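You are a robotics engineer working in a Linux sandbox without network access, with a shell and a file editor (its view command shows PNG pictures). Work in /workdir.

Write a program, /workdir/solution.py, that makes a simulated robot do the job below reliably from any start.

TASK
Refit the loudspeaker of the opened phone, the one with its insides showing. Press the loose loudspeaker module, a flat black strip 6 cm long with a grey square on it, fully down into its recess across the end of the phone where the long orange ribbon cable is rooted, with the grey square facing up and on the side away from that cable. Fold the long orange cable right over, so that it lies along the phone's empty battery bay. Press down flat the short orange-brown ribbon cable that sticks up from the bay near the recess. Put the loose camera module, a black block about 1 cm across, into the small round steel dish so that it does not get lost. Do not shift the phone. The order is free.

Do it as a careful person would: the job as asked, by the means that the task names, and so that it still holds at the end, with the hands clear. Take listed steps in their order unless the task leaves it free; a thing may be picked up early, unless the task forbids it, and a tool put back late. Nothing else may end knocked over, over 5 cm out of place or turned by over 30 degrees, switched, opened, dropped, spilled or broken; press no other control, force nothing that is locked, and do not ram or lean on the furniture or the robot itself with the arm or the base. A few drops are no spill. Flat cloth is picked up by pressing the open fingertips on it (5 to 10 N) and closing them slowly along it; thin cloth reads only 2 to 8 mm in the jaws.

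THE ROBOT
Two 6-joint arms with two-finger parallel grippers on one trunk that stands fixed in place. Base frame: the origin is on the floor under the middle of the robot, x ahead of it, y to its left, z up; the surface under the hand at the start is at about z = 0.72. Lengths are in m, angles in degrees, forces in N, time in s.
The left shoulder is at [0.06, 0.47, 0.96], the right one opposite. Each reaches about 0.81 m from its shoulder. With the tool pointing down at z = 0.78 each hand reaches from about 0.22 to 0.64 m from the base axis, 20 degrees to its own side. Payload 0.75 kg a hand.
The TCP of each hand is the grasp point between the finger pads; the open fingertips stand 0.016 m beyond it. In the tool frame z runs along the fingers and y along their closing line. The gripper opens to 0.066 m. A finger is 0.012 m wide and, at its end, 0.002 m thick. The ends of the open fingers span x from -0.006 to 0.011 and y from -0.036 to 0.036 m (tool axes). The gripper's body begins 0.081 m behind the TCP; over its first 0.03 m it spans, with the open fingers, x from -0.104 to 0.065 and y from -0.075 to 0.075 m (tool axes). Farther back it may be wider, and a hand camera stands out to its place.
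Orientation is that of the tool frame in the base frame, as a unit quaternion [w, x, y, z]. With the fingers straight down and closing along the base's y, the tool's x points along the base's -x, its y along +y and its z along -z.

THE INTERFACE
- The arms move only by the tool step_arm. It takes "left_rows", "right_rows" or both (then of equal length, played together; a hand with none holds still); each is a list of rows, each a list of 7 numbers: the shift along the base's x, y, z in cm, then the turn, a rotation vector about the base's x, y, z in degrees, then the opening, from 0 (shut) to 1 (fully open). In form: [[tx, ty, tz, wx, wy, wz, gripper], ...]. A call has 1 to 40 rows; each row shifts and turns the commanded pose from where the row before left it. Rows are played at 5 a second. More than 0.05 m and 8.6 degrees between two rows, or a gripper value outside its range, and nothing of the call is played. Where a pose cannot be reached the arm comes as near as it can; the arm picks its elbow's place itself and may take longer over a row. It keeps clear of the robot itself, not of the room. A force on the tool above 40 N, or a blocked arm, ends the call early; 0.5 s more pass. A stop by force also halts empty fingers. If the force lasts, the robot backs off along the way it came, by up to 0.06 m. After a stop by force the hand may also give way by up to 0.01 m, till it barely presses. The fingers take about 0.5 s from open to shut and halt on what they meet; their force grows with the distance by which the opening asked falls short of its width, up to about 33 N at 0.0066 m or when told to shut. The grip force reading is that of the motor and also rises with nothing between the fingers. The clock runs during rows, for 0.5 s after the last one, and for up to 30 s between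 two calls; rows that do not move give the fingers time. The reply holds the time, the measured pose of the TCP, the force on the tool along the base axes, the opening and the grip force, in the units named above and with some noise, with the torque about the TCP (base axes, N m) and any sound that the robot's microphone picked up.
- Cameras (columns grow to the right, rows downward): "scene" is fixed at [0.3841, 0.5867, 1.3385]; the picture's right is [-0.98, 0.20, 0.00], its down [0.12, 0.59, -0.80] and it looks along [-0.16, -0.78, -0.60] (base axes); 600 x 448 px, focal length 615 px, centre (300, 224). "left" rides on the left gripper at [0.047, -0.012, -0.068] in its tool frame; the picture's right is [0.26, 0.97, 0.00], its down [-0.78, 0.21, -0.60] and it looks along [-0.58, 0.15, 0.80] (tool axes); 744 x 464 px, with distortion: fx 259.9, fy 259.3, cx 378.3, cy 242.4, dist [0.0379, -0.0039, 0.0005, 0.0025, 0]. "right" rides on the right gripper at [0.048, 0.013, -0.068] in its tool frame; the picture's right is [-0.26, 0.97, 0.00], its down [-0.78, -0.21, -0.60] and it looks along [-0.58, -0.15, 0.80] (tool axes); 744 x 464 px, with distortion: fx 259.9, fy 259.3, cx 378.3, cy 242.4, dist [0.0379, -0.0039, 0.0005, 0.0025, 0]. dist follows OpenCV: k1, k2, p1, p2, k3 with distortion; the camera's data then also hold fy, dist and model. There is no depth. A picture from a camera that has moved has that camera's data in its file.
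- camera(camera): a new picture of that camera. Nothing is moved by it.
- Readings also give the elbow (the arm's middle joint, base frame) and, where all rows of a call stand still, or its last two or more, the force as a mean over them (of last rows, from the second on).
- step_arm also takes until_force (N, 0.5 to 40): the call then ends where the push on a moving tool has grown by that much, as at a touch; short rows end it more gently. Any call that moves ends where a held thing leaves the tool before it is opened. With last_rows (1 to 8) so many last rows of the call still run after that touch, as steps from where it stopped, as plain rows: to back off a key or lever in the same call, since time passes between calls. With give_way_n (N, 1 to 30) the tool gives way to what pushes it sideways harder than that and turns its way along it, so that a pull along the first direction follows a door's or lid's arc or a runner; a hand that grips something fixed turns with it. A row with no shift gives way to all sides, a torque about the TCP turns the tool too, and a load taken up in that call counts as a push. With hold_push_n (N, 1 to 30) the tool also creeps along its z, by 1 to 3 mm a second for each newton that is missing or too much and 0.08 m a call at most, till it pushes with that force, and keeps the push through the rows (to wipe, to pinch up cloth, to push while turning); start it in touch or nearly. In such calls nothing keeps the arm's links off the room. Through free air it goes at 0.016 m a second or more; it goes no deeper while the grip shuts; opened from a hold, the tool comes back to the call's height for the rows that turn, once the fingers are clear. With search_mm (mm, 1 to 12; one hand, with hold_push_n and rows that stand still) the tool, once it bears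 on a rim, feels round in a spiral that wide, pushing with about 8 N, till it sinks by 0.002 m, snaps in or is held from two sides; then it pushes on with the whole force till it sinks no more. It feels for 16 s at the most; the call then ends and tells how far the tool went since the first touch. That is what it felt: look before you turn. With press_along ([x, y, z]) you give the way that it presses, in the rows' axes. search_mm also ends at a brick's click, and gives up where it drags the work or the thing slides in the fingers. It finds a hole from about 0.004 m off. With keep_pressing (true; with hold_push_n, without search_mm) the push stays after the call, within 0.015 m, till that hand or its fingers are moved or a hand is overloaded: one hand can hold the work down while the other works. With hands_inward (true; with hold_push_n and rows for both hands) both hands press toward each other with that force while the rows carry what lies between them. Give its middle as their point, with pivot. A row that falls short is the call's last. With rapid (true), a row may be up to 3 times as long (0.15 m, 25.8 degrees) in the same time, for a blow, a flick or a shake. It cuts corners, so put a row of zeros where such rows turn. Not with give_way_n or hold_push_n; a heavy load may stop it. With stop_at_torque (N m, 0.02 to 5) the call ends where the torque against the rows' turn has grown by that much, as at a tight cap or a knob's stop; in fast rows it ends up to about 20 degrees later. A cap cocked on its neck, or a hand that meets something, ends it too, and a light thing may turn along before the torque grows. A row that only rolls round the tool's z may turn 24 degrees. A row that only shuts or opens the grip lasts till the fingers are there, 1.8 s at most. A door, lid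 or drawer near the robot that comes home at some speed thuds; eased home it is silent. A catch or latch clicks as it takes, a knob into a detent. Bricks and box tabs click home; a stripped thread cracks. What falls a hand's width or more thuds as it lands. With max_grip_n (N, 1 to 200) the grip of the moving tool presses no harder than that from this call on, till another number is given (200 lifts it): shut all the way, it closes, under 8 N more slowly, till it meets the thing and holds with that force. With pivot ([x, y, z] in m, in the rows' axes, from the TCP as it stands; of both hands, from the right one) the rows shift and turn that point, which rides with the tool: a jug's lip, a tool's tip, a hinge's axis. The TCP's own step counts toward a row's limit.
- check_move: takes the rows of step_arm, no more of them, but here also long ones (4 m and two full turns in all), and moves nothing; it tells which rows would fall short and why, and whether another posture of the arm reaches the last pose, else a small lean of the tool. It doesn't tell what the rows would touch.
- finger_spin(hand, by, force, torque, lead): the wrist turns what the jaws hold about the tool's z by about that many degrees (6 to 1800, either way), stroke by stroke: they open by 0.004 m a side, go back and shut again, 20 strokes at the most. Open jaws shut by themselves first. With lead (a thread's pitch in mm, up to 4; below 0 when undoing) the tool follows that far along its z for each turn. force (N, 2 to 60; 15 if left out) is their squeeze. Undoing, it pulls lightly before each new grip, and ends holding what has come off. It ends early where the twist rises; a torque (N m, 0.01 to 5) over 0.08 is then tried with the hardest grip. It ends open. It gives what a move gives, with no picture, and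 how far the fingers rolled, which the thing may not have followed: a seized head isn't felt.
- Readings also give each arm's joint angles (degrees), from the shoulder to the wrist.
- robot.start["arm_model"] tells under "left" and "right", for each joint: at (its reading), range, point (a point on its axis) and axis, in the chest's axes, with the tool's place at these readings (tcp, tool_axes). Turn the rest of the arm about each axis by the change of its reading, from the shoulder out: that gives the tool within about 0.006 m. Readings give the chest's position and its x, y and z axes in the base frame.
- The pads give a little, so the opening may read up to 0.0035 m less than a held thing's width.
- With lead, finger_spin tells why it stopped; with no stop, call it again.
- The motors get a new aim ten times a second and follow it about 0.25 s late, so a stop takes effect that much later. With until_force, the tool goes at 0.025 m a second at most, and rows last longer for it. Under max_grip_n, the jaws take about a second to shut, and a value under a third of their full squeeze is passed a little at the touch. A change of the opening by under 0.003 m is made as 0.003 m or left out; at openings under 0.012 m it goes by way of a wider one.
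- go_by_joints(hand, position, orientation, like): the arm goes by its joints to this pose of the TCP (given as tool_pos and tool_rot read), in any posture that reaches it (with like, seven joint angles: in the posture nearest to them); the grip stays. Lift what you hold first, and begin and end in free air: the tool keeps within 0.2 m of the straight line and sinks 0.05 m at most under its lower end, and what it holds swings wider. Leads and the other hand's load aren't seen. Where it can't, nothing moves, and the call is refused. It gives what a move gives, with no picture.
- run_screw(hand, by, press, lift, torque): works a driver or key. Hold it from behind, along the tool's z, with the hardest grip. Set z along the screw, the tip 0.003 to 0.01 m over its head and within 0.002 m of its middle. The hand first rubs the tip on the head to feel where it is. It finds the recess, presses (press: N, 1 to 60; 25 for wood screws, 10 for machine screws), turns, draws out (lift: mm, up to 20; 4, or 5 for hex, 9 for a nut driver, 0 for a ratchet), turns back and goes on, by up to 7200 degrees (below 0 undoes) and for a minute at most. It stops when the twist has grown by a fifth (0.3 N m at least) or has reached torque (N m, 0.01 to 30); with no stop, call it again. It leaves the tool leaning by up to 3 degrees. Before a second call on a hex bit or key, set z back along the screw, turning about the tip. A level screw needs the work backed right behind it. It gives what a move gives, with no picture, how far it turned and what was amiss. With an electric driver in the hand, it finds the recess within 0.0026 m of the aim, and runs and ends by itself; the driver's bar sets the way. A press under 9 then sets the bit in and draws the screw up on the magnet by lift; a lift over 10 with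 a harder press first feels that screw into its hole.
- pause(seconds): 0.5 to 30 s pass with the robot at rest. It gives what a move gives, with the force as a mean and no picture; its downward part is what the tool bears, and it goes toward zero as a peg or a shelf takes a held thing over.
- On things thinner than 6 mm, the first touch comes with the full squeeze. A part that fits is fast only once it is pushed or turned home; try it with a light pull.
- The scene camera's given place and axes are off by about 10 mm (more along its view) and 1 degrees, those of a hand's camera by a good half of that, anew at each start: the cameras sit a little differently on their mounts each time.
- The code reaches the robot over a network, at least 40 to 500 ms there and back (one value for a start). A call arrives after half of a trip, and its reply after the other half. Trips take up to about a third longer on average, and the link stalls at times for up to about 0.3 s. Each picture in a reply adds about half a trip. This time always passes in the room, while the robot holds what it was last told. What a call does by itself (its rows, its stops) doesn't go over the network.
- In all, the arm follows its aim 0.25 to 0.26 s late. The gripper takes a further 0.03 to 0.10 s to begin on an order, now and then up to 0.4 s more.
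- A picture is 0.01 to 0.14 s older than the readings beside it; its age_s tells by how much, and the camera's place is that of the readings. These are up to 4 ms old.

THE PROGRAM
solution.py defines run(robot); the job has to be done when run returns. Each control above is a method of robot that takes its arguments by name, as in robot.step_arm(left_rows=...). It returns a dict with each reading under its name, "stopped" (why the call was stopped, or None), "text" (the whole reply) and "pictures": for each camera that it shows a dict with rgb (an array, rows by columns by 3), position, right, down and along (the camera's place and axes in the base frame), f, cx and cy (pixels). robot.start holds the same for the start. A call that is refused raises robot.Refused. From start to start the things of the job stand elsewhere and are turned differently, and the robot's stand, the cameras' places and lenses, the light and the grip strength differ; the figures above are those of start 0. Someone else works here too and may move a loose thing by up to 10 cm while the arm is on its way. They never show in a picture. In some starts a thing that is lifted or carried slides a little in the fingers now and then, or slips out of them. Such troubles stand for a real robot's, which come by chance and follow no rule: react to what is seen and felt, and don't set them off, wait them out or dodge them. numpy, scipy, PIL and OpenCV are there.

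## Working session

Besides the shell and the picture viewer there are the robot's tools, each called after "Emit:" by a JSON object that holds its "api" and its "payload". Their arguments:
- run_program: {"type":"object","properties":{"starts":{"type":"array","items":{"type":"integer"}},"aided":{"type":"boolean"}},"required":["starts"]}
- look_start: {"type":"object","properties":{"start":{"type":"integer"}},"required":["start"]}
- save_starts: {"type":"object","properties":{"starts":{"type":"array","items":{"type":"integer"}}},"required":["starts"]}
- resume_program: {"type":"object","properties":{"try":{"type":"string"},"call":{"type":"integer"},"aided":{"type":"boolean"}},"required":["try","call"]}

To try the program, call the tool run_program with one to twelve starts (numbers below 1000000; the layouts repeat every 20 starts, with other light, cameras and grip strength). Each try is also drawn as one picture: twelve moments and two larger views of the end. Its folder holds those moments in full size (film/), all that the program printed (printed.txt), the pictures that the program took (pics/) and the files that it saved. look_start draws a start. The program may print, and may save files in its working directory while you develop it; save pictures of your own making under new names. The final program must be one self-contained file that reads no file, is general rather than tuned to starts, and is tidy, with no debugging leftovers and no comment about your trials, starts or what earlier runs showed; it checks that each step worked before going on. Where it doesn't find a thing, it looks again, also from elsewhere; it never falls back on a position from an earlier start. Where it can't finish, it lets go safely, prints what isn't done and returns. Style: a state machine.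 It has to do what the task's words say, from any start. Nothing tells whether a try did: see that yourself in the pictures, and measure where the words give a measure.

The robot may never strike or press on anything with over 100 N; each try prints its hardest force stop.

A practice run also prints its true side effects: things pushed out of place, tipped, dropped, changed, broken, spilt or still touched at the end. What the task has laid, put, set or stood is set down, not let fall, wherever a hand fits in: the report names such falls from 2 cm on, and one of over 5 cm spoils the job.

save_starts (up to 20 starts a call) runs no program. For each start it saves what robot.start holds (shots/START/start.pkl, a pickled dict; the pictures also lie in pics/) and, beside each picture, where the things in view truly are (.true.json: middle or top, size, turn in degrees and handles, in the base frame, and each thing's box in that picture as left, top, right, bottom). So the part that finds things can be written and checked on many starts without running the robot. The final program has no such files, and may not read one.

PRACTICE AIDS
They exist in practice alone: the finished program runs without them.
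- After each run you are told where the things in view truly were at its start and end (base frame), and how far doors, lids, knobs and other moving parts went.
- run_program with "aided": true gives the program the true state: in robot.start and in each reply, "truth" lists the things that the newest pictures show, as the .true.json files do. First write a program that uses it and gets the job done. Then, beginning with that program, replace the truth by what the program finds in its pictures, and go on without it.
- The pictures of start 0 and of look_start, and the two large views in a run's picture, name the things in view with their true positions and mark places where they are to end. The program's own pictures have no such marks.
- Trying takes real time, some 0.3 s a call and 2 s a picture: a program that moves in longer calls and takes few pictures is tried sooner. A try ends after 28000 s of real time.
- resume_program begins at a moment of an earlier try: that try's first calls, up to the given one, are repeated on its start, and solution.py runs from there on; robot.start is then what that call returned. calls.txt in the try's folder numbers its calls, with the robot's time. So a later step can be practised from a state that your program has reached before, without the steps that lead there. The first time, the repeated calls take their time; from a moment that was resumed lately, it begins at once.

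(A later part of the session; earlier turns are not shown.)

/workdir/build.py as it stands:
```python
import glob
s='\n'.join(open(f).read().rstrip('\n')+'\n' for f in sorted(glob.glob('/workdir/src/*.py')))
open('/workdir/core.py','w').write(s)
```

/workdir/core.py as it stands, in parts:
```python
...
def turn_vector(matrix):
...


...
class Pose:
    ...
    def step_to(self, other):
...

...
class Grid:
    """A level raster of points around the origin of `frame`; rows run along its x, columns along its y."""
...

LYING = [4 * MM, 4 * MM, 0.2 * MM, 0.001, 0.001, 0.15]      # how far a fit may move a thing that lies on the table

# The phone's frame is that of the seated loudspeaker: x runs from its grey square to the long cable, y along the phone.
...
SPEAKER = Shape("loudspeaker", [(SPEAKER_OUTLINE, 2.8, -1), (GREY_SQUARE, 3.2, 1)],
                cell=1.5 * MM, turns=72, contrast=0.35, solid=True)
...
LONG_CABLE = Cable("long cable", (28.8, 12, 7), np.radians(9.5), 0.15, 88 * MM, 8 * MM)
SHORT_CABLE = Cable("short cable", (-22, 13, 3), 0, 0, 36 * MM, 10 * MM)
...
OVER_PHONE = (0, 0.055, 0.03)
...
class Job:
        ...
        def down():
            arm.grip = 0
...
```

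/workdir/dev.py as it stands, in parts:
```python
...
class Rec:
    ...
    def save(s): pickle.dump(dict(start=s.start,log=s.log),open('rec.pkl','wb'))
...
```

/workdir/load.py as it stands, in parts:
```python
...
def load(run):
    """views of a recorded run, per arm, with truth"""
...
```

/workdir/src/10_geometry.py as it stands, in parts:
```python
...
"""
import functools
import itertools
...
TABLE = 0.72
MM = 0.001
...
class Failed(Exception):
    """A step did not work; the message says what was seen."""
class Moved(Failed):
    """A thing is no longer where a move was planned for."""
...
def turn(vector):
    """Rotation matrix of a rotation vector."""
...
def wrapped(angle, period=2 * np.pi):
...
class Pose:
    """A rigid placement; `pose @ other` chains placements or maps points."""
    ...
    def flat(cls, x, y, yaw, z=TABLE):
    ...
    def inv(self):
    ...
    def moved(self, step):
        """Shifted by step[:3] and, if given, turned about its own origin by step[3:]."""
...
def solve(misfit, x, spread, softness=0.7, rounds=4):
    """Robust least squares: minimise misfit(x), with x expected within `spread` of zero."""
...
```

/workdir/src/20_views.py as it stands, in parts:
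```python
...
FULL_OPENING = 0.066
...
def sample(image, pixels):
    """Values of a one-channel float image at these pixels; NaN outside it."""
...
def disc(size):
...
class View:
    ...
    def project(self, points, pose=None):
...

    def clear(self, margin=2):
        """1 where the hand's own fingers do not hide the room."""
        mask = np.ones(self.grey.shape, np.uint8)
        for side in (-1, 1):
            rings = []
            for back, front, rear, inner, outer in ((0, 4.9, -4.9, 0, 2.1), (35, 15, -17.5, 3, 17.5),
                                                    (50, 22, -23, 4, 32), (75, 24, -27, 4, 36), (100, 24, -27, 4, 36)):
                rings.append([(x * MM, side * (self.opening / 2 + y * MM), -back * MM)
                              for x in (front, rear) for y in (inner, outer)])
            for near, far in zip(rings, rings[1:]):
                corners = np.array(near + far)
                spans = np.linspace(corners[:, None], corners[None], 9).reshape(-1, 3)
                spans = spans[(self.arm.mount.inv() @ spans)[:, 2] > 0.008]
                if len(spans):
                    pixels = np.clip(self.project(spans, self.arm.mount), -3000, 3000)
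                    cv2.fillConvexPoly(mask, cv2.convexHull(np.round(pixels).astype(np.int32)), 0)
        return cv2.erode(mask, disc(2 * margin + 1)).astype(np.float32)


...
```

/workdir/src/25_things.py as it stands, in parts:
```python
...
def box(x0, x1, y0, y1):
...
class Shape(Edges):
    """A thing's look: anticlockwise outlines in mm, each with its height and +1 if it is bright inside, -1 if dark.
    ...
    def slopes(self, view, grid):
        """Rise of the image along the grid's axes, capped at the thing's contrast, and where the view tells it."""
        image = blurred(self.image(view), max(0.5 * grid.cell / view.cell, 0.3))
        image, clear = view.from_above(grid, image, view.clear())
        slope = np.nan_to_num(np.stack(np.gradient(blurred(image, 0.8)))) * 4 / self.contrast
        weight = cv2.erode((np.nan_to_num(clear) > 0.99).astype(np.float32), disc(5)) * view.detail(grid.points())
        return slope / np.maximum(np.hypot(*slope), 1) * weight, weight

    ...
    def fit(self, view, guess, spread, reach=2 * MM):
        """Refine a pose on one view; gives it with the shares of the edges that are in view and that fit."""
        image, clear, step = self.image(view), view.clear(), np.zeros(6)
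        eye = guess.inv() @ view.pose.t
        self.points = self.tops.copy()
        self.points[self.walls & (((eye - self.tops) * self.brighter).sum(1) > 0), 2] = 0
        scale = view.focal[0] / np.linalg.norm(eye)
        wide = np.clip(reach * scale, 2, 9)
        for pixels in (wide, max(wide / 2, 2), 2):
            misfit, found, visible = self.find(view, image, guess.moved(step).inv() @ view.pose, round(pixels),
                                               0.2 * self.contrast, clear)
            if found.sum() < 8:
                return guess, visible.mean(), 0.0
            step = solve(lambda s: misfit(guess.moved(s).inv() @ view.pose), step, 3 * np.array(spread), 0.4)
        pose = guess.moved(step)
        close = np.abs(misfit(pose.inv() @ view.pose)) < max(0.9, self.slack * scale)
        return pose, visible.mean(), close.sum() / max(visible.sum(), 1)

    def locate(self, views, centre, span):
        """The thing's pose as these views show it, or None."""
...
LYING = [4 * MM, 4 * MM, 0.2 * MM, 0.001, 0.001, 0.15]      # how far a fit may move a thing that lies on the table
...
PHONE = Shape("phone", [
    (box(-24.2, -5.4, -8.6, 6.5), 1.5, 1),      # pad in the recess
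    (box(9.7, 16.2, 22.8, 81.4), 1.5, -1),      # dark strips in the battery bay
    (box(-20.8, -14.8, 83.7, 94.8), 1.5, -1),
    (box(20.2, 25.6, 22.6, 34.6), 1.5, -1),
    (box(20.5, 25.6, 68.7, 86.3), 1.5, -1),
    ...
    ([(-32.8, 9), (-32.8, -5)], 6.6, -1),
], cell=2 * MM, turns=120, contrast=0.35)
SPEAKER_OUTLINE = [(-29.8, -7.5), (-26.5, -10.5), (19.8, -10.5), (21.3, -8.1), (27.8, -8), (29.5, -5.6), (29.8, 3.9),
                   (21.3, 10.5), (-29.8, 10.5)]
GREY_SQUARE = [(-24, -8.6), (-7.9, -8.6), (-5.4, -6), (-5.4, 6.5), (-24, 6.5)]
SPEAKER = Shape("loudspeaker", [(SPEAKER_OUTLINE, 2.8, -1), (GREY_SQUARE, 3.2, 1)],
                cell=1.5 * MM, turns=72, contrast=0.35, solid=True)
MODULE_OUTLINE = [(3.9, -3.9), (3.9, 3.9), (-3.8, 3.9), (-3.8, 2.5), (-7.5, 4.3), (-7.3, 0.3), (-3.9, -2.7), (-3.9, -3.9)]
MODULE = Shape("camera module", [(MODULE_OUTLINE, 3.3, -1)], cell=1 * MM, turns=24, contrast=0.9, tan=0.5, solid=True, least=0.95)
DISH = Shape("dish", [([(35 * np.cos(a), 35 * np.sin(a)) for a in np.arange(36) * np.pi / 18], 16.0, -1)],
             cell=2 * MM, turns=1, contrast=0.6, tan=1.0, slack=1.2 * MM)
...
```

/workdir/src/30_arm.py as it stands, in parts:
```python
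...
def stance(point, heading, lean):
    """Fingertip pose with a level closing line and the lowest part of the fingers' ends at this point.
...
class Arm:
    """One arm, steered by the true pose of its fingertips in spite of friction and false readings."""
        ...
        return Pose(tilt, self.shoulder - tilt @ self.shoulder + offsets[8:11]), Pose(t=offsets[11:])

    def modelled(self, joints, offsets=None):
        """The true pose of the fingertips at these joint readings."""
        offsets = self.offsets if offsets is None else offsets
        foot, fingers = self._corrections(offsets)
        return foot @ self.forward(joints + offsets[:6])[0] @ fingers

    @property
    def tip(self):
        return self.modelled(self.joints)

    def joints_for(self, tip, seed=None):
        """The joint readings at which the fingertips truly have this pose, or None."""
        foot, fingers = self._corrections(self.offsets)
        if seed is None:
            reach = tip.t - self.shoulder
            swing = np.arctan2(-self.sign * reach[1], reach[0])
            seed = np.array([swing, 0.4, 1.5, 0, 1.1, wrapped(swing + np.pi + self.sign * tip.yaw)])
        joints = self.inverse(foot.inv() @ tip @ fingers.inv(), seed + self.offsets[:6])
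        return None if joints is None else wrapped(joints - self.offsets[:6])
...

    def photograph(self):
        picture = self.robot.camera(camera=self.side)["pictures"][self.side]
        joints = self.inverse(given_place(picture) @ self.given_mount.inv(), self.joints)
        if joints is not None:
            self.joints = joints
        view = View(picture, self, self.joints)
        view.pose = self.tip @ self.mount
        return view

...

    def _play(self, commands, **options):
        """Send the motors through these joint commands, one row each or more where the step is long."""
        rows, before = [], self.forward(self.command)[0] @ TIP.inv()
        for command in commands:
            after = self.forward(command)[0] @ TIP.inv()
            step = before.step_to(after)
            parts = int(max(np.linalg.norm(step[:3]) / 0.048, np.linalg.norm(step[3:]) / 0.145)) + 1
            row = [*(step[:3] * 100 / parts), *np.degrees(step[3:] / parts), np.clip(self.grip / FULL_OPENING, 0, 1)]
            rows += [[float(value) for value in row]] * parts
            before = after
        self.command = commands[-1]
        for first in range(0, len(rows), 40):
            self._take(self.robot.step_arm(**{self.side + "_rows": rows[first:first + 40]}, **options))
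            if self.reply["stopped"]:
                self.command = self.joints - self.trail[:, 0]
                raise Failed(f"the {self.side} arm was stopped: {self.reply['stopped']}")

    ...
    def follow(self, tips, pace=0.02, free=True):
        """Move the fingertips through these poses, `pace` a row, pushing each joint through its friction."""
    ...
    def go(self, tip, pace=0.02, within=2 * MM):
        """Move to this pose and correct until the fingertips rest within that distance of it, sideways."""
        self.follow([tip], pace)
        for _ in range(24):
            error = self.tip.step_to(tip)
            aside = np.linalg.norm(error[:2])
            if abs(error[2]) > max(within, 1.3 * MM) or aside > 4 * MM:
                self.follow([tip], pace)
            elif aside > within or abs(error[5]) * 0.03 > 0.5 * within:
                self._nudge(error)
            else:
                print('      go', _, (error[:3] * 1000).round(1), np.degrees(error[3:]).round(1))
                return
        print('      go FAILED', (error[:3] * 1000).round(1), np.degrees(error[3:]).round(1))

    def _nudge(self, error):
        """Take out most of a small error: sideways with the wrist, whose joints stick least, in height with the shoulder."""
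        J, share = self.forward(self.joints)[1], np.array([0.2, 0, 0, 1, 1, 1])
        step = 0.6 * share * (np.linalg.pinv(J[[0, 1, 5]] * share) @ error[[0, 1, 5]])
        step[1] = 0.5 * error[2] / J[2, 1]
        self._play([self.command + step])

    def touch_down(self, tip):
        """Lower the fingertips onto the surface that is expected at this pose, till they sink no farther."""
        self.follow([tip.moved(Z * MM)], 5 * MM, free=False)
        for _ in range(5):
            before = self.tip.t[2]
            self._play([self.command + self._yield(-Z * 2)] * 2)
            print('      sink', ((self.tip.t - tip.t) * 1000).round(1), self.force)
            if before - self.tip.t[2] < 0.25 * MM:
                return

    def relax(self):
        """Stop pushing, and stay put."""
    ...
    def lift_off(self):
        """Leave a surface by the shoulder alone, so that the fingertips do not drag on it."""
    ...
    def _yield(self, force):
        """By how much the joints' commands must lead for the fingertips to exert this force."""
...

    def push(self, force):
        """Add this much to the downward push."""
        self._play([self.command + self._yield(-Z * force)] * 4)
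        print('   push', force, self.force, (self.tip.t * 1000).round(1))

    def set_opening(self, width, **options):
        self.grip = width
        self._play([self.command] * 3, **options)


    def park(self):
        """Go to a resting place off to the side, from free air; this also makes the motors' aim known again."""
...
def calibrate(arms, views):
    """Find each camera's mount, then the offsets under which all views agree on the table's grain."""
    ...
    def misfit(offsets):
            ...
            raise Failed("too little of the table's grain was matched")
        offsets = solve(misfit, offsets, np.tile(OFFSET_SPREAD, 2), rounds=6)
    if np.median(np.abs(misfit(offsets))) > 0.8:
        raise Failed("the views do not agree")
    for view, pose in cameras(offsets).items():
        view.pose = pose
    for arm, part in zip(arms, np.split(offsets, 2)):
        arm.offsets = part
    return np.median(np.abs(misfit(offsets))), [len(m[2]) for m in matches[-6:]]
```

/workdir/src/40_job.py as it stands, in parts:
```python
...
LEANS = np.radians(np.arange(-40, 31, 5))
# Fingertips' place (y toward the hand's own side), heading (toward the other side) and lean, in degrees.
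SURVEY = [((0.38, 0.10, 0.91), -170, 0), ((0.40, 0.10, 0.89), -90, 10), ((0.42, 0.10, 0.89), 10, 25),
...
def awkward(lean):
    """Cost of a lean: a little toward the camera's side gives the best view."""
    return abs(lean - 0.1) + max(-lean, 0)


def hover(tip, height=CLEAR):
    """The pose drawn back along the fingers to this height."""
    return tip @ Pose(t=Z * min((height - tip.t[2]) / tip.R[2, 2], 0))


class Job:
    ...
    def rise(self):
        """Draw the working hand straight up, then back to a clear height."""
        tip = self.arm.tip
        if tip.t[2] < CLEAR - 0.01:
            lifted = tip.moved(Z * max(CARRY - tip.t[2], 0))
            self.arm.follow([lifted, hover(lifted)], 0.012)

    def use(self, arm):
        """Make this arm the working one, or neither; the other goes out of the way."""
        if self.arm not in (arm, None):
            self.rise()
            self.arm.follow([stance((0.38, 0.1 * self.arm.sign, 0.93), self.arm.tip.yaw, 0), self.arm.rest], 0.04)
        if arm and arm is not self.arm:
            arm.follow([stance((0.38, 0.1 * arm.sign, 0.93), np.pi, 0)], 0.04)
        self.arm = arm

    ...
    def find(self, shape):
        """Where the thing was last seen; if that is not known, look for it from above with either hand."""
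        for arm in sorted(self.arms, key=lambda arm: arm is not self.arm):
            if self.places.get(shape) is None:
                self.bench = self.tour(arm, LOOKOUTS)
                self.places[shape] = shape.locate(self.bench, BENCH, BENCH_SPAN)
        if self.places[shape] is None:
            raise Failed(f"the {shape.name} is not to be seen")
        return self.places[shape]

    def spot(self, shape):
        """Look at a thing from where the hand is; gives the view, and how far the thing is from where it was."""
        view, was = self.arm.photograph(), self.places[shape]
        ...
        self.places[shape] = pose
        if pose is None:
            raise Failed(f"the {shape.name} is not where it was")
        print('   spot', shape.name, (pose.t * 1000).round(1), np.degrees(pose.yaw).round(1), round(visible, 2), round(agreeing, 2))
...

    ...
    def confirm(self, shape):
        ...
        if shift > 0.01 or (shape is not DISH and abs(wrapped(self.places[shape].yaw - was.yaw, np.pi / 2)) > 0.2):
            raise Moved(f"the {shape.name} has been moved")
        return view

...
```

View /workdir/v/m.png

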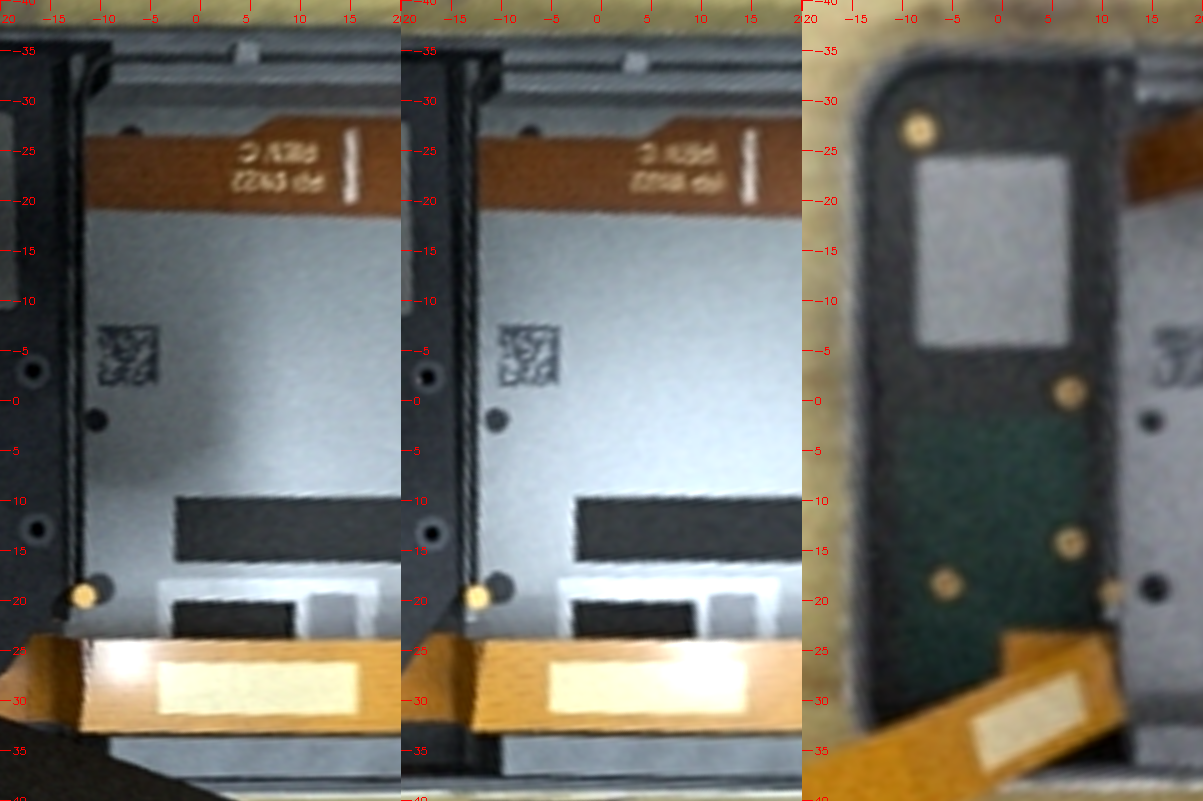

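```bash
cd /workdir && cp -r src src_old_ctx2 && python3 - <<'E'
import re
p='src/25_things.py'; s=open(p).read()
s=s.replace('''        """Refine a pose on one view; gives it with the shares of the edges that are in view and that fit."""
        image, clear, step = self.image(view), view.clear(), np.zeros(6)
        eye = guess.inv() @ view.pose.t
''','''        """Refine a pose on one view; gives it with the shares of the edges that are in view and that fit.

        `spread` tells how far it may shift along and turn about the thing's own axes.
        """
        image, clear, step = self.image(view), view.clear, np.zeros(6)
        camera = guess.inv() @ view.pose
        eye = camera.t
''')
s=s.replace('''            misfit, found, visible = self.find(view, image, guess.moved(step).inv() @ view.pose, round(pixels),
                                               0.2 * self.contrast, clear)''','''            misfit, found, visible = self.find(view, image, Pose().moved(step).inv() @ camera, round(pixels),
                                               0.2 * self.contrast, clear)''')
s=s.replace('''            step = solve(lambda s: misfit(guess.moved(s).inv() @ view.pose), step, 3 * np.array(spread), 0.4)
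        pose = guess.moved(step)''','''            step = solve(lambda s: misfit(Pose().moved(s).inv() @ camera), step, 3 * np.array(spread), 0.4)
        pose = guess @ Pose().moved(step)''')
s=s.replace('view.clear()','view.clear')
s=s.replace('''    (box(-24.2, -5.4, -8.6, 6.5), 1.5, 1),      # pad in the recess
    (box(9.7, 16.2, 22.8, 81.4), 1.5, -1),      # dark strips in the battery bay
''','''    (box(-7.5, -1.5, 14.9, 20.9), 1.5, -1),     # printed code and dark strips in the battery bay
    (box(9.7, 16.2, 22.8, 81.4), 1.5, -1),
''')
s=s.replace('''], cell=2 * MM, turns=120, contrast=0.35)
''','''], cell=2 * MM, turns=120, contrast=0.35)
PHONE_CLOSE = Shape("phone", PHONE.outlines, cell=1 * MM, turns=1, contrast=0.35)
SCREW_POSTS = np.array([(-27, -8.3, 2), (-0.8, 6.8, 2), (14.2, 6.9, 2), (18.3, -5.5, 2)]) * MM    # brass, in the recess
''')
s=s.replace('''MODULE_OUTLINE =''','''SQUARE = Shape("grey square", [(GREY_SQUARE, 3.2, 1)], cell=0.8 * MM, turns=1, contrast=0.2)
MODULE_OUTLINE =''')
s=s.replace('''DISH = Shape(''','''MODULE_ON_STEEL = Shape("camera module", [(MODULE_OUTLINE, 3.3, -1)], cell=1 * MM, turns=24, contrast=0.3, solid=True,
                        slack=0.6 * MM, least=0.95)
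DISH = Shape(''')
open(p,'w').write(s)

p='src/20_views.py'; s=open(p).read()
s=s.replace('''    def clear(self, margin=2):
''','''    @functools.cached_property
    def clear(self):
''').replace('disc(2 * margin + 1)','disc(5)')
open(p,'w').write(s)

p='src/10_geometry.py'; s=open(p).read()
s=s.replace('import functools','import collections\nimport functools')
open(p,'w').write(s)

p='src/30_arm.py'; s=open(p).read()
a=s.index("            else:\n                print('      go'"); b=s.index("    def _nudge")
s=s[:a]+'''            else:
                return
        if np.linalg.norm(self.tip.t - tip.t) > 2 * MM + within:
            raise Failed(f"the {self.side} hand does not settle at {tip.t.round(3)}")

'''+s[b:]
s=s.replace("            print('      sink', ((self.tip.t - tip.t) * 1000).round(1), self.force)\n","")
s=s.replace('''        """Lower the fingertips onto the surface that is expected at this pose, till they sink no farther."""''','''        """Lower the fingertips onto the surface that is expected at this pose; gives how much higher they stop."""''')
s=s.replace('''            if before - self.tip.t[2] < 0.25 * MM:
                return
''','''            if before - self.tip.t[2] < 0.25 * MM:
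                break
        return self.tip.t[2] - tip.t[2]
''')
a=s.index("    def push(self"); b=s.index("    def set_opening")
s=s[:a]+'''    def press(self, force):
        """From a light touch, push down until the force reads about this much."""
        for _ in range(5):
            missing = force - self.force[2]
            if missing < 3:
                return
            self._play([self.command + self._yield(-Z * min(missing, 14))] * 4)

'''+s[b:]
s=s.replace("**options)\n\n\n    def park","**options)\n\n    def park")
s=s.replace("    return np.median(np.abs(misfit(offsets))), [len(m[2]) for m in matches[-6:]]\n","")
s=s.replace("    return np.median(np.abs(misfit(offsets))), [len(m[2]) for m in matches[-6:]]","")
open(p,'w').write(s)
E
rm src/40_job.py
cat > src/40_bench.py <<'E'

# ---------------------------------------------------------------- the bench

CLEAR = TABLE + 0.125       # fingertips at this height pass over a standing cable
CARRY = TABLE + 0.025       # things are carried just over the dish's rim
GRIP_FORCE = 20             # newtons
BENCH, BENCH_SPAN = (0.44, 0, TABLE), (0.24, 0.34)
LEANS = np.radians(np.arange(-40, 31, 5))
# Fingertips' place (y toward the hand's own side), heading (toward the other side) and lean, in degrees.
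SURVEY = [((0.38, 0.10, 0.91), -170, 0), ((0.40, 0.10, 0.89), -90, 10), ((0.42, 0.10, 0.89), 10, 25),
          ((0.50, 0.02, 0.88), 25, 35), ((0.38, -0.02, 0.87), 20, 25), ((0.38, 0.08, 0.86), -25, 0)]
LOOKOUTS = [((0.33, 0.12, 0.93), 0, 20), ((0.46, 0.14, 0.93), -20, 20), ((0.44, 0.02, 0.90), 20, 30)]

Option = collections.namedtuple("Option", "cost poses")


def awkward(lean):
    """Cost of a lean: a little toward the camera's side gives the best view."""
    return abs(lean - 0.1) + max(-lean, 0)


def hover(tip, height=CLEAR):
    """The pose drawn back along the fingers to this height."""
    return tip @ Pose(t=Z * min((height - tip.t[2]) / tip.R[2, 2], 0))


def raised(tip, height=CARRY):
    """The pose straight above or below, at this height."""
    return tip.moved(Z * (height - tip.t[2]))


def level(pose):
    """The same place and heading, flat on the table."""
    return Pose.flat(*pose.t[:2], pose.yaw)


def apart(first, second):
    return np.linalg.norm((first.t - second.t)[:2])


class Bench:
    """Both arms at the bench, and what they know of the things on it."""

    def __init__(self, robot):
        self.arms = [Arm(robot, "left"), Arm(robot, "right")]
        self.arm = None         # the working arm; the other rests at the side
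        self.places = {}        # where each thing was last seen
        self.views = []         # pictures of the bench as it is now
        self.source = None      # the fingertips' pose where the held thing was gripped
        self.held = None        # that thing's pose in the fingertip frame

    # -- getting about

    def choose(self, options, arms=None):
        """The arm and poses of the cheapest option that one arm reaches without unwinding its wrist, or None."""
        reaches = functools.cache(lambda arm, pose: None if arm.reaches(hover(pose)) is None else arm.reaches(pose))
        for _, poses in sorted(options, key=lambda option: option.cost):
            for arm in sorted(arms or self.arms, key=lambda a: max(np.linalg.norm(p.t - a.shoulder) for p in poses)):
                joints = list(itertools.takewhile(lambda q: q is not None, (reaches(arm, pose) for pose in poses)))
                if len(joints) == len(poses) and np.ptp(np.array(joints)[:, 5]) < 1.2 * np.pi:
                    return arm, poses
        return None

    def insist(self, options, arms=None):
        plan = self.choose(options, arms)
        if plan is None:
            raise Failed("the place is out of reach")
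        return plan

    def rise(self):
        """Draw the working hand straight up, then back to a clear height."""
        tip = self.arm.tip
        if tip.t[2] < CLEAR - 0.01:
            lifted = raised(tip, max(CARRY, tip.t[2]))
            self.arm.follow([lifted, hover(lifted)], 0.012)

    def use(self, arm):
        """Make this arm the working one, or neither; the other goes out of the way."""
        if self.arm not in (arm, None):
            self.rise()
            self.arm.follow([stance((0.38, 0.1 * self.arm.sign, 0.93), self.arm.tip.yaw, 0), self.arm.rest], 0.04)
        before, self.arm = self.arm, arm
        if arm not in (before, None):
            arm.follow([stance((0.38, 0.1 * arm.sign, 0.93), np.pi, 0)], 0.04)

    def come_over(self, arm, tip, opening=FULL_OPENING):
        self.use(arm)
        self.rise()
        arm.grip = opening
        arm.follow([hover(tip)], 0.03)

    # -- looking

    def tour(self, arm, stations, shift=(0, 0, 0)):
        views = []
        for point, heading, lean in stations:
            point = np.add(point, shift) * (1, arm.sign, 1)
            self.come_over(arm, stance(point, -arm.sign * np.radians(heading), np.radians(lean)))
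            views.append(arm.photograph())
        return views

    def find(self, shape):
        """Where the thing was last seen; if that is not known, look for it from above with either hand."""
        views = []
        for arm in sorted(self.arms, key=lambda arm: arm is not self.arm):
            if self.places.get(shape) is None:
                self.views = views = views + self.tour(arm, LOOKOUTS)
                self.places[shape] = shape.locate(views, BENCH, BENCH_SPAN)
        if self.places[shape] is None:
            raise Failed(f"the {shape.name} is not to be seen")
        return self.places[shape]

    def spot(self, shape):
        """Look at a thing from where the hand is, and note its place; gives the view."""
        view, was = self.arm.photograph(), self.places[shape]
        pose, visible, agreeing = shape.fit(view, level(was), LYING)
        if visible < 0.3 or agreeing < 0.8 or shape is MODULE:
            pose = shape.locate([view], level(was).t, (0.14, 0.14))
        self.places[shape] = pose
        if pose is None:
            raise Moved(f"the {shape.name} is not where it was")
        if apart(pose, was) > 0.01:
            self.views = [view]
        return view

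    def confirm(self, shape, pose):
        """Look at a thing again; gives `pose`, which was planned for its last place, put right for its true one."""
        was = level(self.places[shape])
        self.spot(shape)
        now = level(self.places[shape])
        turned = 0 if shape is DISH else wrapped(now.yaw - was.yaw, np.pi / 2)
        if apart(now, was) > 0.01 or abs(turned) > 0.2:
            raise Moved(f"the {shape.name} has been moved")
        return Pose.flat(*now.t[:2], was.yaw + turned) @ was.inv() @ pose

    def cluttered(self, points):
        """The share of these points of the table that no view shows bare."""
        bare = [sample(view.wood * view.clear, view.project(points)) > 0.5 for view in self.views]
        return 1 - np.any(bare, 0).mean(-1)

    # -- loose things

    def grips(self, shape, quarters=range(4)):
        """Ways to grip a thing that lies on the table, as (cost, fingertip pose); odd quarters close along its length."""
        place, ways = level(self.find(shape)), []
        for quarter in quarters:
            frame = place @ Pose(turn(Z * quarter * np.pi / 2))
            gap = self.opening_for(shape, frame) / 2
            footprints = frame @ [(x * MM, side * (gap + y * MM), 0) for x in (-6, 0, 6) for y in (0, 3) for side in (-1, 1)]
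            cost = 4 * self.cluttered(footprints) + 0.5 * (quarter % 2)
            ways += [(cost + awkward(lean), stance(frame.t, frame.yaw, lean)) for lean in LEANS]
        return ways

    def width_of(self, shape, tip):
        return np.ptp(shape.tops @ self.places[shape].R.T @ tip.R[:, 1])

    def opening_for(self, shape, tip):
        return min(self.width_of(shape, tip) + 0.011, FULL_OPENING)

    def pick(self, shape, arm, grasp):
        """Grip a thing that lies on the table, and lift it a little."""
        self.come_over(arm, grasp, self.opening_for(shape, grasp))
        grasp = self.confirm(shape, grasp)
        arm.go(hover(grasp, TABLE + 0.03), 0.015, 2 * MM)
        grasp = self.confirm(shape, grasp)
        arm.go(grasp.moved(Z * 7 * MM), 0.008, 0.7 * MM)
        if arm.touch_down(grasp) > 2 * MM:
            raise Failed(f"the fingers met something beside the {shape.name}")
        arm.relax()
        width, place = self.width_of(shape, grasp), level(self.places.pop(shape)) if False else None
E
echo
```

```text
(no output)
```

```bash
cd /workdir && python3 - <<'E'
p='src/40_bench.py'; s=open(p).read()
s=s[:s.index("        width, place = self.width_of")]+'''        self.source, self.held = grasp, grasp.inv() @ level(self.places.pop(shape))
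        arm.set_opening(0, max_grip_n=GRIP_FORCE)
        if arm.holding:
            arm.follow([raised(arm.tip)], 6 * MM)
        if not arm.holding:
            raise Failed(f"the {shape.name} is not in the fingers")

    def release(self):
        self.source = None
        self.arm.set_opening(min(self.arm.opening + 0.01, FULL_OPENING))
        self.rise()

    def set_down(self, tip):
        """Carry the held thing over to where the fingertips have this pose, and let go of it there."""
        self.arm.follow([raised(self.arm.tip, max(CARRY, self.arm.tip.t[2])), raised(tip)], 0.012)
        self.arm.go(tip.moved(Z * 8 * MM), 6 * MM, 2 * MM)
        self.arm.follow([tip.moved(Z * 1.5 * MM)], 4 * MM)
        self.release()

    def bring_closer(self, shape, goal):
        """Move a thing that no grip takes straight to its goal to a bare spot as near to that goal as can be."""
        self.places[shape] = None
        place, grips = level(self.find(shape)), self.grips(shape)
        radius = np.hypot(*shape.tops[:, :2].T).max() + 0.012
        room = np.array([(x, y, 0) for x in np.linspace(-1, 1, 11) for y in np.linspace(-1, 1, 11) if np.hypot(x, y) <= 1])
        spots = Grid(Pose(t=BENCH), 0.12, 0.22, 0.02).points().reshape(-1, 3)
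        spots = spots[self.cluttered(spots[:, None] + radius * room) < 0.02]
        moves = [Pose.flat(*spot[:2], goal.yaw if shape is SPEAKER else place.yaw) for spot in spots]
        arm, (grasp, drop) = self.insist(Option(cost + 10 * apart(move, goal), [grasp, move @ place.inv() @ grasp])
                                         for cost, grasp in grips for move in moves)
        self.pick(shape, arm, grasp)
        self.set_down(drop)

    # -- the phone

    def look_at_phone(self, points=(), quarters=(0, 2)):
        """Look at the phone from above; gives the poses that take the same hand's fingertips through these points of it.

        In quarters 0 and 2 the fingers close along the phone's length.
        """
        phone = level(self.find(PHONE))
        marks = phone @ np.array([OVER_PHONE, *points[::max(len(points) // 3, 1)], *points[-1:]])
        arm, poses = self.insist(Option(awkward(lean), [stance(mark, phone.yaw + quarter * np.pi / 2, lean) for mark in marks])
                                 for quarter in quarters for lean in LEANS)
        self.come_over(arm, poses[0])
        over = self.confirm(PHONE, poses[0])
        return [over.moved(level(self.places[PHONE]).R @ np.subtract(point, OVER_PHONE)) for point in points]

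    def track_phone(self, view):
        """Note the phone's place exactly, from a view close to its recess."""
        was = level(self.places[PHONE])
        pose, _, agreeing = max((PHONE_CLOSE.fit(view, was @ Pose(t=Y * shift * MM), NEAR) for shift in (0, -2.5, 2.5)),
                                key=lambda fit: fit[2])
        if agreeing < 0.55:
            raise Failed("the phone is not clear in the picture")
        self.places[PHONE] = pose

    def stroke(self, points, opening):
        """Sweep the fingertips through these points of the phone's frame; shut ones end with a touch."""
        poses = self.look_at_phone(points)
        arm = self.arm
        self.come_over(arm, poses[0], opening)
        arm.go(poses[0].moved(Z * 0.02), 0.015, 2 * MM)
        arm.go(poses[0], 0.01, 1.5 * MM)
        arm.follow(poses[1:-1], 5 * MM)
        if not opening:
            arm.touch_down(poses[-1])
            arm.lift_off()
        self.rise()
'''
s=s.replace('''        self.views = []         # pictures of the bench as it is now
''','''        self.views = []         # pictures of the bench as it is now
        self.view = None        # the last picture in which a thing was spotted
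''')
s=s.replace('''        """Look at a thing from where the hand is, and note its place; gives the view."""
        view, was = self.arm.photograph(), self.places[shape]
''','''        """Look at a thing from where the hand is, and note its place."""
        self.view = view = self.arm.photograph()
        was = self.places[shape]
''').replace('''            self.views = [view]
        return view
''','''            self.views = [view]
''')
s=s.replace('''    def width_of(self, shape, tip):
        return np.ptp(shape.tops @ self.places[shape].R.T @ tip.R[:, 1])

    def opening_for(self, shape, tip):
        return min(self.width_of(shape, tip) + 0.011, FULL_OPENING)
''','''    def opening_for(self, shape, tip):
        return min(np.ptp(shape.tops @ self.places[shape].R.T @ tip.R[:, 1]) + 0.011, FULL_OPENING)
''')
s=s.replace('''LEANS = np''','''OVER_PHONE = (0, 0.055, 0.03)   # in the phone's frame
LEANS = np''')
open(p,'w').write(s)

p='src/25_things.py'; s=open(p).read()
s=s.replace('''LYING = [4 * MM, 4 * MM, 0.2 * MM, 0.001, 0.001, 0.15]      # how far a fit may move a thing that lies on the table
''','''# How far a fit may move a thing that lies on the table, is known closely, is held, or may have slid between the fingers.
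LYING = [4 * MM, 4 * MM, 0.2 * MM, 0.001, 0.001, 0.15]
NEAR = [2 * MM, 2 * MM, 0.4 * MM, 0.0015, 0.0015, 0.02]
HELD = [1.5 * MM, 1.5 * MM, 1.5 * MM, 0.04, 0.04, 0.04]
SLID = [0.005 * MM, 1.5 * MM, 1.5 * MM, 0.05, 0.0001, 0.0001]
''')
open(p,'w').write(s)

p='src/30_arm.py'; s=open(p).read()
s=s.replace('''    def photograph(self):''','''    @property
    def holding(self):
        return self.grip == 0 and self.opening > 2 * MM

    def photograph(self):''')
open(p,'w').write(s)
E
cat > src/50_job.py <<'E'

# ---------------------------------------------------------------- the job

SEAT = (0, -1.2 * MM, 0)    # the middle of the recess, in the phone's frame
RELEASE = 9.5 * MM          # the loudspeaker is let go this high, with the fingers just clear of the phone's rim
SEATED_TOP = 5.4 * MM       # its top when it is fully down
PRESS_FORCE = 30            # newtons
DISH_FLOOR = 1.5 * MM
FLAT = np.radians(14)       # a cable that is seen lower than this lies flat
UPRIGHT = np.radians(80)    # the shut fingers can lay down a cable that is lower than this
MOST_ATTEMPTS = 8           # for each part of the job
MOST_STEPS = 250


class Job(Bench):
    """The state machine. Each state is a method that takes one step and returns the next state.

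    Each part of the job has a state that checks it by eye. That state either passes or leads to the states
    that do the work, and these lead back to it. The job ends when all checks pass in a row.
    """

    def __init__(self, robot):
        super().__init__(robot)
        self.troubles = (Failed, robot.Refused, np.linalg.LinAlgError, cv2.error)
        self.parts = {self.survey: "surveying the bench",
                      self.check_long_cable: "folding the long cable over",
                      self.check_short_cable: "pressing the short cable flat",
                      self.check_module: "putting the camera module into the dish",
                      self.check_speaker: "pressing the loudspeaker into its recess"}
        self.part, self.done, self.attempts = None, set(), collections.Counter()
        self.attempts_before_round = 0
        self.angle, self.pressed = 0.0, False

    def run(self):
        state = self.next_part
        for _ in range(MOST_STEPS):
            try:
                state = state()
            except self.troubles as trouble:
                print(f"{state.__name__}: {trouble}")
                state = self.next_part if isinstance(trouble, Moved) and not self.arm.holding else self.recover
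            if state is None:
                break
        left = [name for part, name in self.parts.items() if part not in self.done]
        print("Not done: " + "; ".join(left) if left else "All done.")

    # -- from part to part

    def next_part(self):
        for part in self.parts if self.survey in self.done else [self.survey]:
            if part not in self.done and self.attempts[part] < MOST_ATTEMPTS:
                self.part = part
                self.attempts[part] += 1
                return part
        if sum(self.attempts.values()) == self.attempts_before_round:
            return self.finish
        self.attempts_before_round = sum(self.attempts.values())
        self.done &= {self.survey}
        return self.next_part

    def passed(self):
        self.attempts[self.part] -= 1
        self.done.add(self.part)
        return self.next_part

    def recover(self):
        """Set down what is held where it came from, and start afresh from the resting place."""
        arm, source, self.source = self.arm, self.source, None
        if arm:
            arm.set_opening(arm.grip)
            if arm.holding and source:
                self.set_down(source)
            elif arm.holding:
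                self.release()
            self.use(None)
            arm.park()
        return self.next_part

    def finish(self):
        self.use(None)

    def survey(self):
        """Look over the bench with both hands, calibrate them on these views, and find the things."""
        self.use(None)
        for arm in self.arms:
            arm.park()
        shift = np.array([0.002, 0.004, 0.004]) * (self.attempts[self.part] - 1)
        self.views = [view for arm in self.arms for view in self.tour(arm, SURVEY, shift)]
        calibrate(self.arms, self.views)
        self.places = {shape: shape.locate(self.views, BENCH, BENCH_SPAN) for shape in (PHONE, SPEAKER, MODULE, DISH)}
        return self.passed()

    # -- cables

    def cable_is_flat(self, cable):
        self.look_at_phone()
        self.angle, score = cable.angle([self.view], self.places[PHONE])
        if score < 0.25:
            raise Failed(f"the {cable.name} is not clear in the picture")
        return self.angle < FLAT

    def lay_down(self, cable):
        """Follow the cable's arc down with the shut fingers, from well behind it."""
        distance = 0.8 * cable.length
        angles = np.r_[np.arange(self.angle + 0.5, 6 * MM / distance, -5 * MM / distance), 4 * MM / distance, 0]
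        self.stroke([cable.point(distance, angle) for angle in angles], 0)

    def check_long_cable(self):
        if self.cable_is_flat(LONG_CABLE):
            return self.passed()
        return self.lay_long_cable if self.angle < UPRIGHT else self.raise_long_cable

    def raise_long_cable(self):
        """Straddle the overhanging cable and push its end past upright with the inner face of one finger."""
        points = []
        for angle in np.radians(np.arange(150, 55, -8)):
            below_end = 18 * MM * np.clip((angle - 1.2) / 0.4, 0, 1)
            distance = LONG_CABLE.length - 18 * MM + below_end
            points.append(LONG_CABLE.point(distance, angle) - Z * below_end * 0.8 + Y * FULL_OPENING / 2)
        self.stroke(points, FULL_OPENING)
        return self.next_part

    def lay_long_cable(self):
        self.lay_down(LONG_CABLE)
        return self.next_part

    def check_short_cable(self):
        return self.passed() if self.cable_is_flat(SHORT_CABLE) else self.lay_short_cable

    def lay_short_cable(self):
        self.lay_down(SHORT_CABLE)
        return self.next_part

    # -- camera module

    def in_dish(self):
        """The fingertips' poses on the dish's floor, each with its lean and a cost."""
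        centre = level(self.find(DISH)).t + Z * DISH_FLOOR
        return [(awkward(lean), stance(centre, heading, lean))
                for heading in np.radians(np.arange(0, 360, 30)) for lean in LEANS]

    def module_in_dish(self):
        """Look into the dish, and if need be once more from another side."""
        options = self.in_dish()
        for _ in range(2):
            arm, (floor,) = self.insist(Option(cost, [pose]) for cost, pose in options)
            self.come_over(arm, floor)
            arm.follow([hover(self.confirm(DISH, floor), TABLE + 0.05)], 0.015)
            self.confirm(DISH, floor)
            dish = level(self.places[DISH])
            module = MODULE_ON_STEEL.locate([self.view], dish.t + Z * DISH_FLOOR, (0.04, 0.04))
            if module and apart(module, dish) < 0.028:
                return True
            options = [(cost + 2 * (pose.R[:, 0] @ floor.R[:, 0]), pose) for cost, pose in options]
        return False

    def check_module(self):
        if self.places.get(MODULE) is None and self.module_in_dish():
            return self.passed()
        if apart(self.find(MODULE), self.find(DISH)) < 0.028:
            self.places[MODULE] = None
            return self.passed()
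        return self.pick_module

    def drop_options(self, cost, grasp):
        """Ways from this grip to the dish; the module should stay about level."""
        tilts = [(abs(drop.R[2, 0] - grasp.R[2, 0]), drop) for _, drop in self.drops]
        return [Option(cost + tilt + 0.05 * abs(wrapped(drop.yaw - grasp.yaw)), [grasp, drop])
                for tilt, drop in tilts if tilt < 0.5]

    def pick_module(self):
        self.drops = self.in_dish()
        plan = self.choose(option for grip in self.grips(MODULE) for option in self.drop_options(*grip))
        if plan is None:
            self.bring_closer(MODULE, self.places[DISH])
            return self.next_part
        self.pick(MODULE, plan[0], plan[1][0])
        return self.drop_module

    def drop_module(self):
        for _ in range(3):
            self.drops, was = self.in_dish(), self.places[DISH]
            arm, (_, drop) = self.insist(self.drop_options(0, self.source), [self.arm])
            arm.follow([raised(drop, CARRY + 5 * MM)], 0.012)
            self.spot(DISH)
            if apart(self.places[DISH], was) < 0.01:
                self.set_down(drop.moved(level(self.places[DISH]).t - level(was).t))
                return self.next_part
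        raise Failed("the dish keeps moving")

    # -- loudspeaker

    def seat(self, height):
        """The loudspeaker's pose at this height over its place in the phone."""
        phone = self.places[PHONE]
        return Pose.flat(*(phone @ SEAT)[:2], phone.yaw, phone.t[2] + height)

    def recess_is_covered(self):
        """The loudspeaker hides the brass screw posts, and its grey square shows at the end away from the long cable."""
        self.look_at_phone()
        view, phone = self.view, self.places[PHONE]
        around = np.array([(x, y, 0) for x in (-1, 0, 1) for y in (-1, 0, 1)]) * 0.7 * MM
        brass = sample(view.tan, view.project(phone @ (SCREW_POSTS[:, None] + around))).max(1)
        self.brass = brass
        return np.median(brass) < 0.15 and SQUARE.fit(view, self.seat(2.2 * MM), LYING, 4 * MM)[2] > 0.6

    def check_speaker(self):
        if self.places.get(SPEAKER) is None and self.recess_is_covered():
            return self.passed() if self.pressed else self.press_speaker
        self.pressed = False
        return self.pick_speaker

    def pick_speaker(self):
        """Take it by its ends, so that the fingers hide neither it nor the recess."""
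        self.find(PHONE)
        place = level(self.find(SPEAKER))
        plan = self.choose(Option(cost, [grasp, self.seat(RELEASE) @ place.inv() @ grasp])
                           for cost, grasp in self.grips(SPEAKER, (1, 3)))
        if plan is None:
            self.bring_closer(SPEAKER, self.places[PHONE])
            return self.next_part
        self.pick(SPEAKER, plan[0], plan[1][0])
        return self.insert_speaker

    def insert_speaker(self):
        """Measure how it sits in the fingers, then steer it over the recess by eye and let go."""
        arm, view = self.arm, self.arm.photograph()
        pose, _, agreeing = SPEAKER.fit(view, arm.tip @ self.held, HELD)
        if agreeing < 0.75:
            raise Failed("the loudspeaker sits askew in the fingers")
        held, square = arm.tip.inv() @ pose, arm.tip.inv() @ SQUARE.fit(view, pose, SLID)[0]
        arm.go(self.seat(CARRY - TABLE) @ held.inv(), 0.012, 3 * MM)
        for _ in range(7):
            view = arm.photograph()
            self.track_phone(view)
            pose, _, agreeing = SQUARE.fit(view, arm.tip @ square, SLID, 3 * MM)
            if agreeing < 0.6:
                raise Failed("the loudspeaker has turned in the fingers")
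            if np.linalg.norm(pose.t - (arm.tip @ square).t) > 0.5 * MM:
                held, square = arm.tip.inv() @ pose @ square.inv() @ held, arm.tip.inv() @ pose
            miss = (arm.tip @ held).step_to(self.seat(RELEASE))
            if np.hypot(*miss[:2]) < 0.45 * MM and abs(miss[2]) < 1.6 * MM and abs(miss[5]) < 0.012:
                self.release()
                return self.next_part
            arm.go(self.seat(RELEASE) @ held.inv(), 5 * MM, 0.3 * MM)
        raise Failed("the loudspeaker does not line up with the recess")

    def press_speaker(self):
        """Press on its middle with the shut fingers, and tell by their height whether it is fully down."""
        top, = self.look_at_phone([np.add(SEAT, Z * SEATED_TOP)], range(4))
        arm = self.arm
        self.come_over(arm, top, 0)
        arm.go(top.moved(Z * 9 * MM), 0.015, 1 * MM)
        arm.touch_down(top)
        arm.press(PRESS_FORCE)
        proud = arm.tip.t[2] - top.t[2]
        arm.lift_off()
        self.rise()
        if abs(proud) > 1.1 * MM:
            raise Failed(f"the loudspeaker's top is {proud / MM:.1f} mm from where it should be")
        self.pressed = True
        return self.next_part


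def run(robot):
    Job(robot).run()
E
cat > devrun.py <<'E'
"""dev only: runs core with logging; optional replay of a recorded prefix"""
import sys,time,pickle,traceback,functools
import numpy as np, core
from core import *
from dev import Rec
r1=lambda a:np.round(np.asarray(a)*1000,1)
def wrap(cls,name,after):
    f=getattr(cls,name)
    @functools.wraps(f)
    def g(s,*a,**k):
        r=f(s,*a,**k); after(s,r,*a,**k); return r
    setattr(cls,name,g)
def instrument(R):
    P=lambda *a: print(f'[{len(R.log)}]',*a)
    for n in [n for n,f in vars(Job).items() if callable(f) and n.startswith(('check_','pick_','lay_l','lay_s','raise_','drop_module','insert_','press_','recover','survey','finish','nudge','push'))]:
        def mk(n,f):
            @functools.wraps(f)
            def g(s,*a):
                P('==',n,'t=%.0f'%(s.arm or s.arms[0]).reply['time_s']); return f(s,*a)
            return g
        setattr(Job,n,mk(n,getattr(Job,n)))
    wrap(Bench,'spot',lambda s,r,sh:P('  spot',sh.name,r1(s.places[sh].t),np.degrees(s.places[sh].yaw).round(1)))
    wrap(Bench,'track_phone',lambda s,r,v:P('  phone',r1(s.places[PHONE].t),np.degrees(s.places[PHONE].yaw).round(1)))
    wrap(Bench,'choose',lambda s,r,*a,**k:P('  plan',r and (r[0].side,[(round(np.degrees(p.yaw)),round(np.degrees(np.arcsin(p.R[2,0])))) for p in r[1][:2]])))
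    wrap(Bench,'pick',lambda s,r,sh,arm,g:P('  picked',r1(arm.opening)))
    wrap(Arm,'touch_down',lambda s,r,t:P('  touch',r1(s.tip.t-t.t),s.force))
    wrap(Arm,'press',lambda s,r,f:P('  press',r1(s.tip.t),s.force))
    wrap(Cable,'angle',lambda s,r,*a:P('  angle',s.name,np.degrees(r[0]).round(),round(r[1],2)))
    def fit(s,r,v,guess,spread,*a):
        if spread is HELD or spread is SLID or s is SQUARE:
            d=guess.inv()@r[0]; P('  fit',s.name,r1(d.t),np.degrees(turn_vector(d.R)).round(1),round(r[1],2),round(r[2],2))
    wrap(Shape,'fit',fit)
    wrap(Shape,'locate',lambda s,r,v,*a:P('  locate',s.name,len(v),r and (r1(r.t),np.degrees(r.yaw).round())))
    wrap(Job,'recess_is_covered',lambda s,r:P('  covered',r,getattr(s,'brass',np.zeros(1)).round(2)))
class Prefix:
    """replays the first n calls of a recorded run, then goes live"""
    def __init__(s,robot,run,n):
        d=pickle.load(open(f'/workdir/runs/{run}/rec.pkl','rb')); s._r=robot; s.start=d['start']; s.rec=d['log'][:n]; s.n=0; s.Refused=robot.Refused
    def __getattr__(s,name):
        def call(**kw):
            if s.n<len(s.rec):
                assert s.rec[s.n][0]==name,f'replay diverges at {s.n+1}'
                s.n+=1; return s.rec[s.n-1][2]
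            return getattr(s._r,name)(**kw)
        return call
def main(robot,prefix=None,body=None):
    R=Rec(Prefix(robot,*prefix) if prefix else robot); instrument(R)
    try: (body or core.run)(R)
    finally: R.save()
E
cat > solution.py <<'E'
import sys; sys.path.insert(0,'/workdir')
import devrun
def run(robot): devrun.main(robot)
E
python3 build.py && python3 -c "import core, devrun" && python3 -m pyflakes core.py 2>&1 | head
```

```text
python3.13: No module named pyflakes
```

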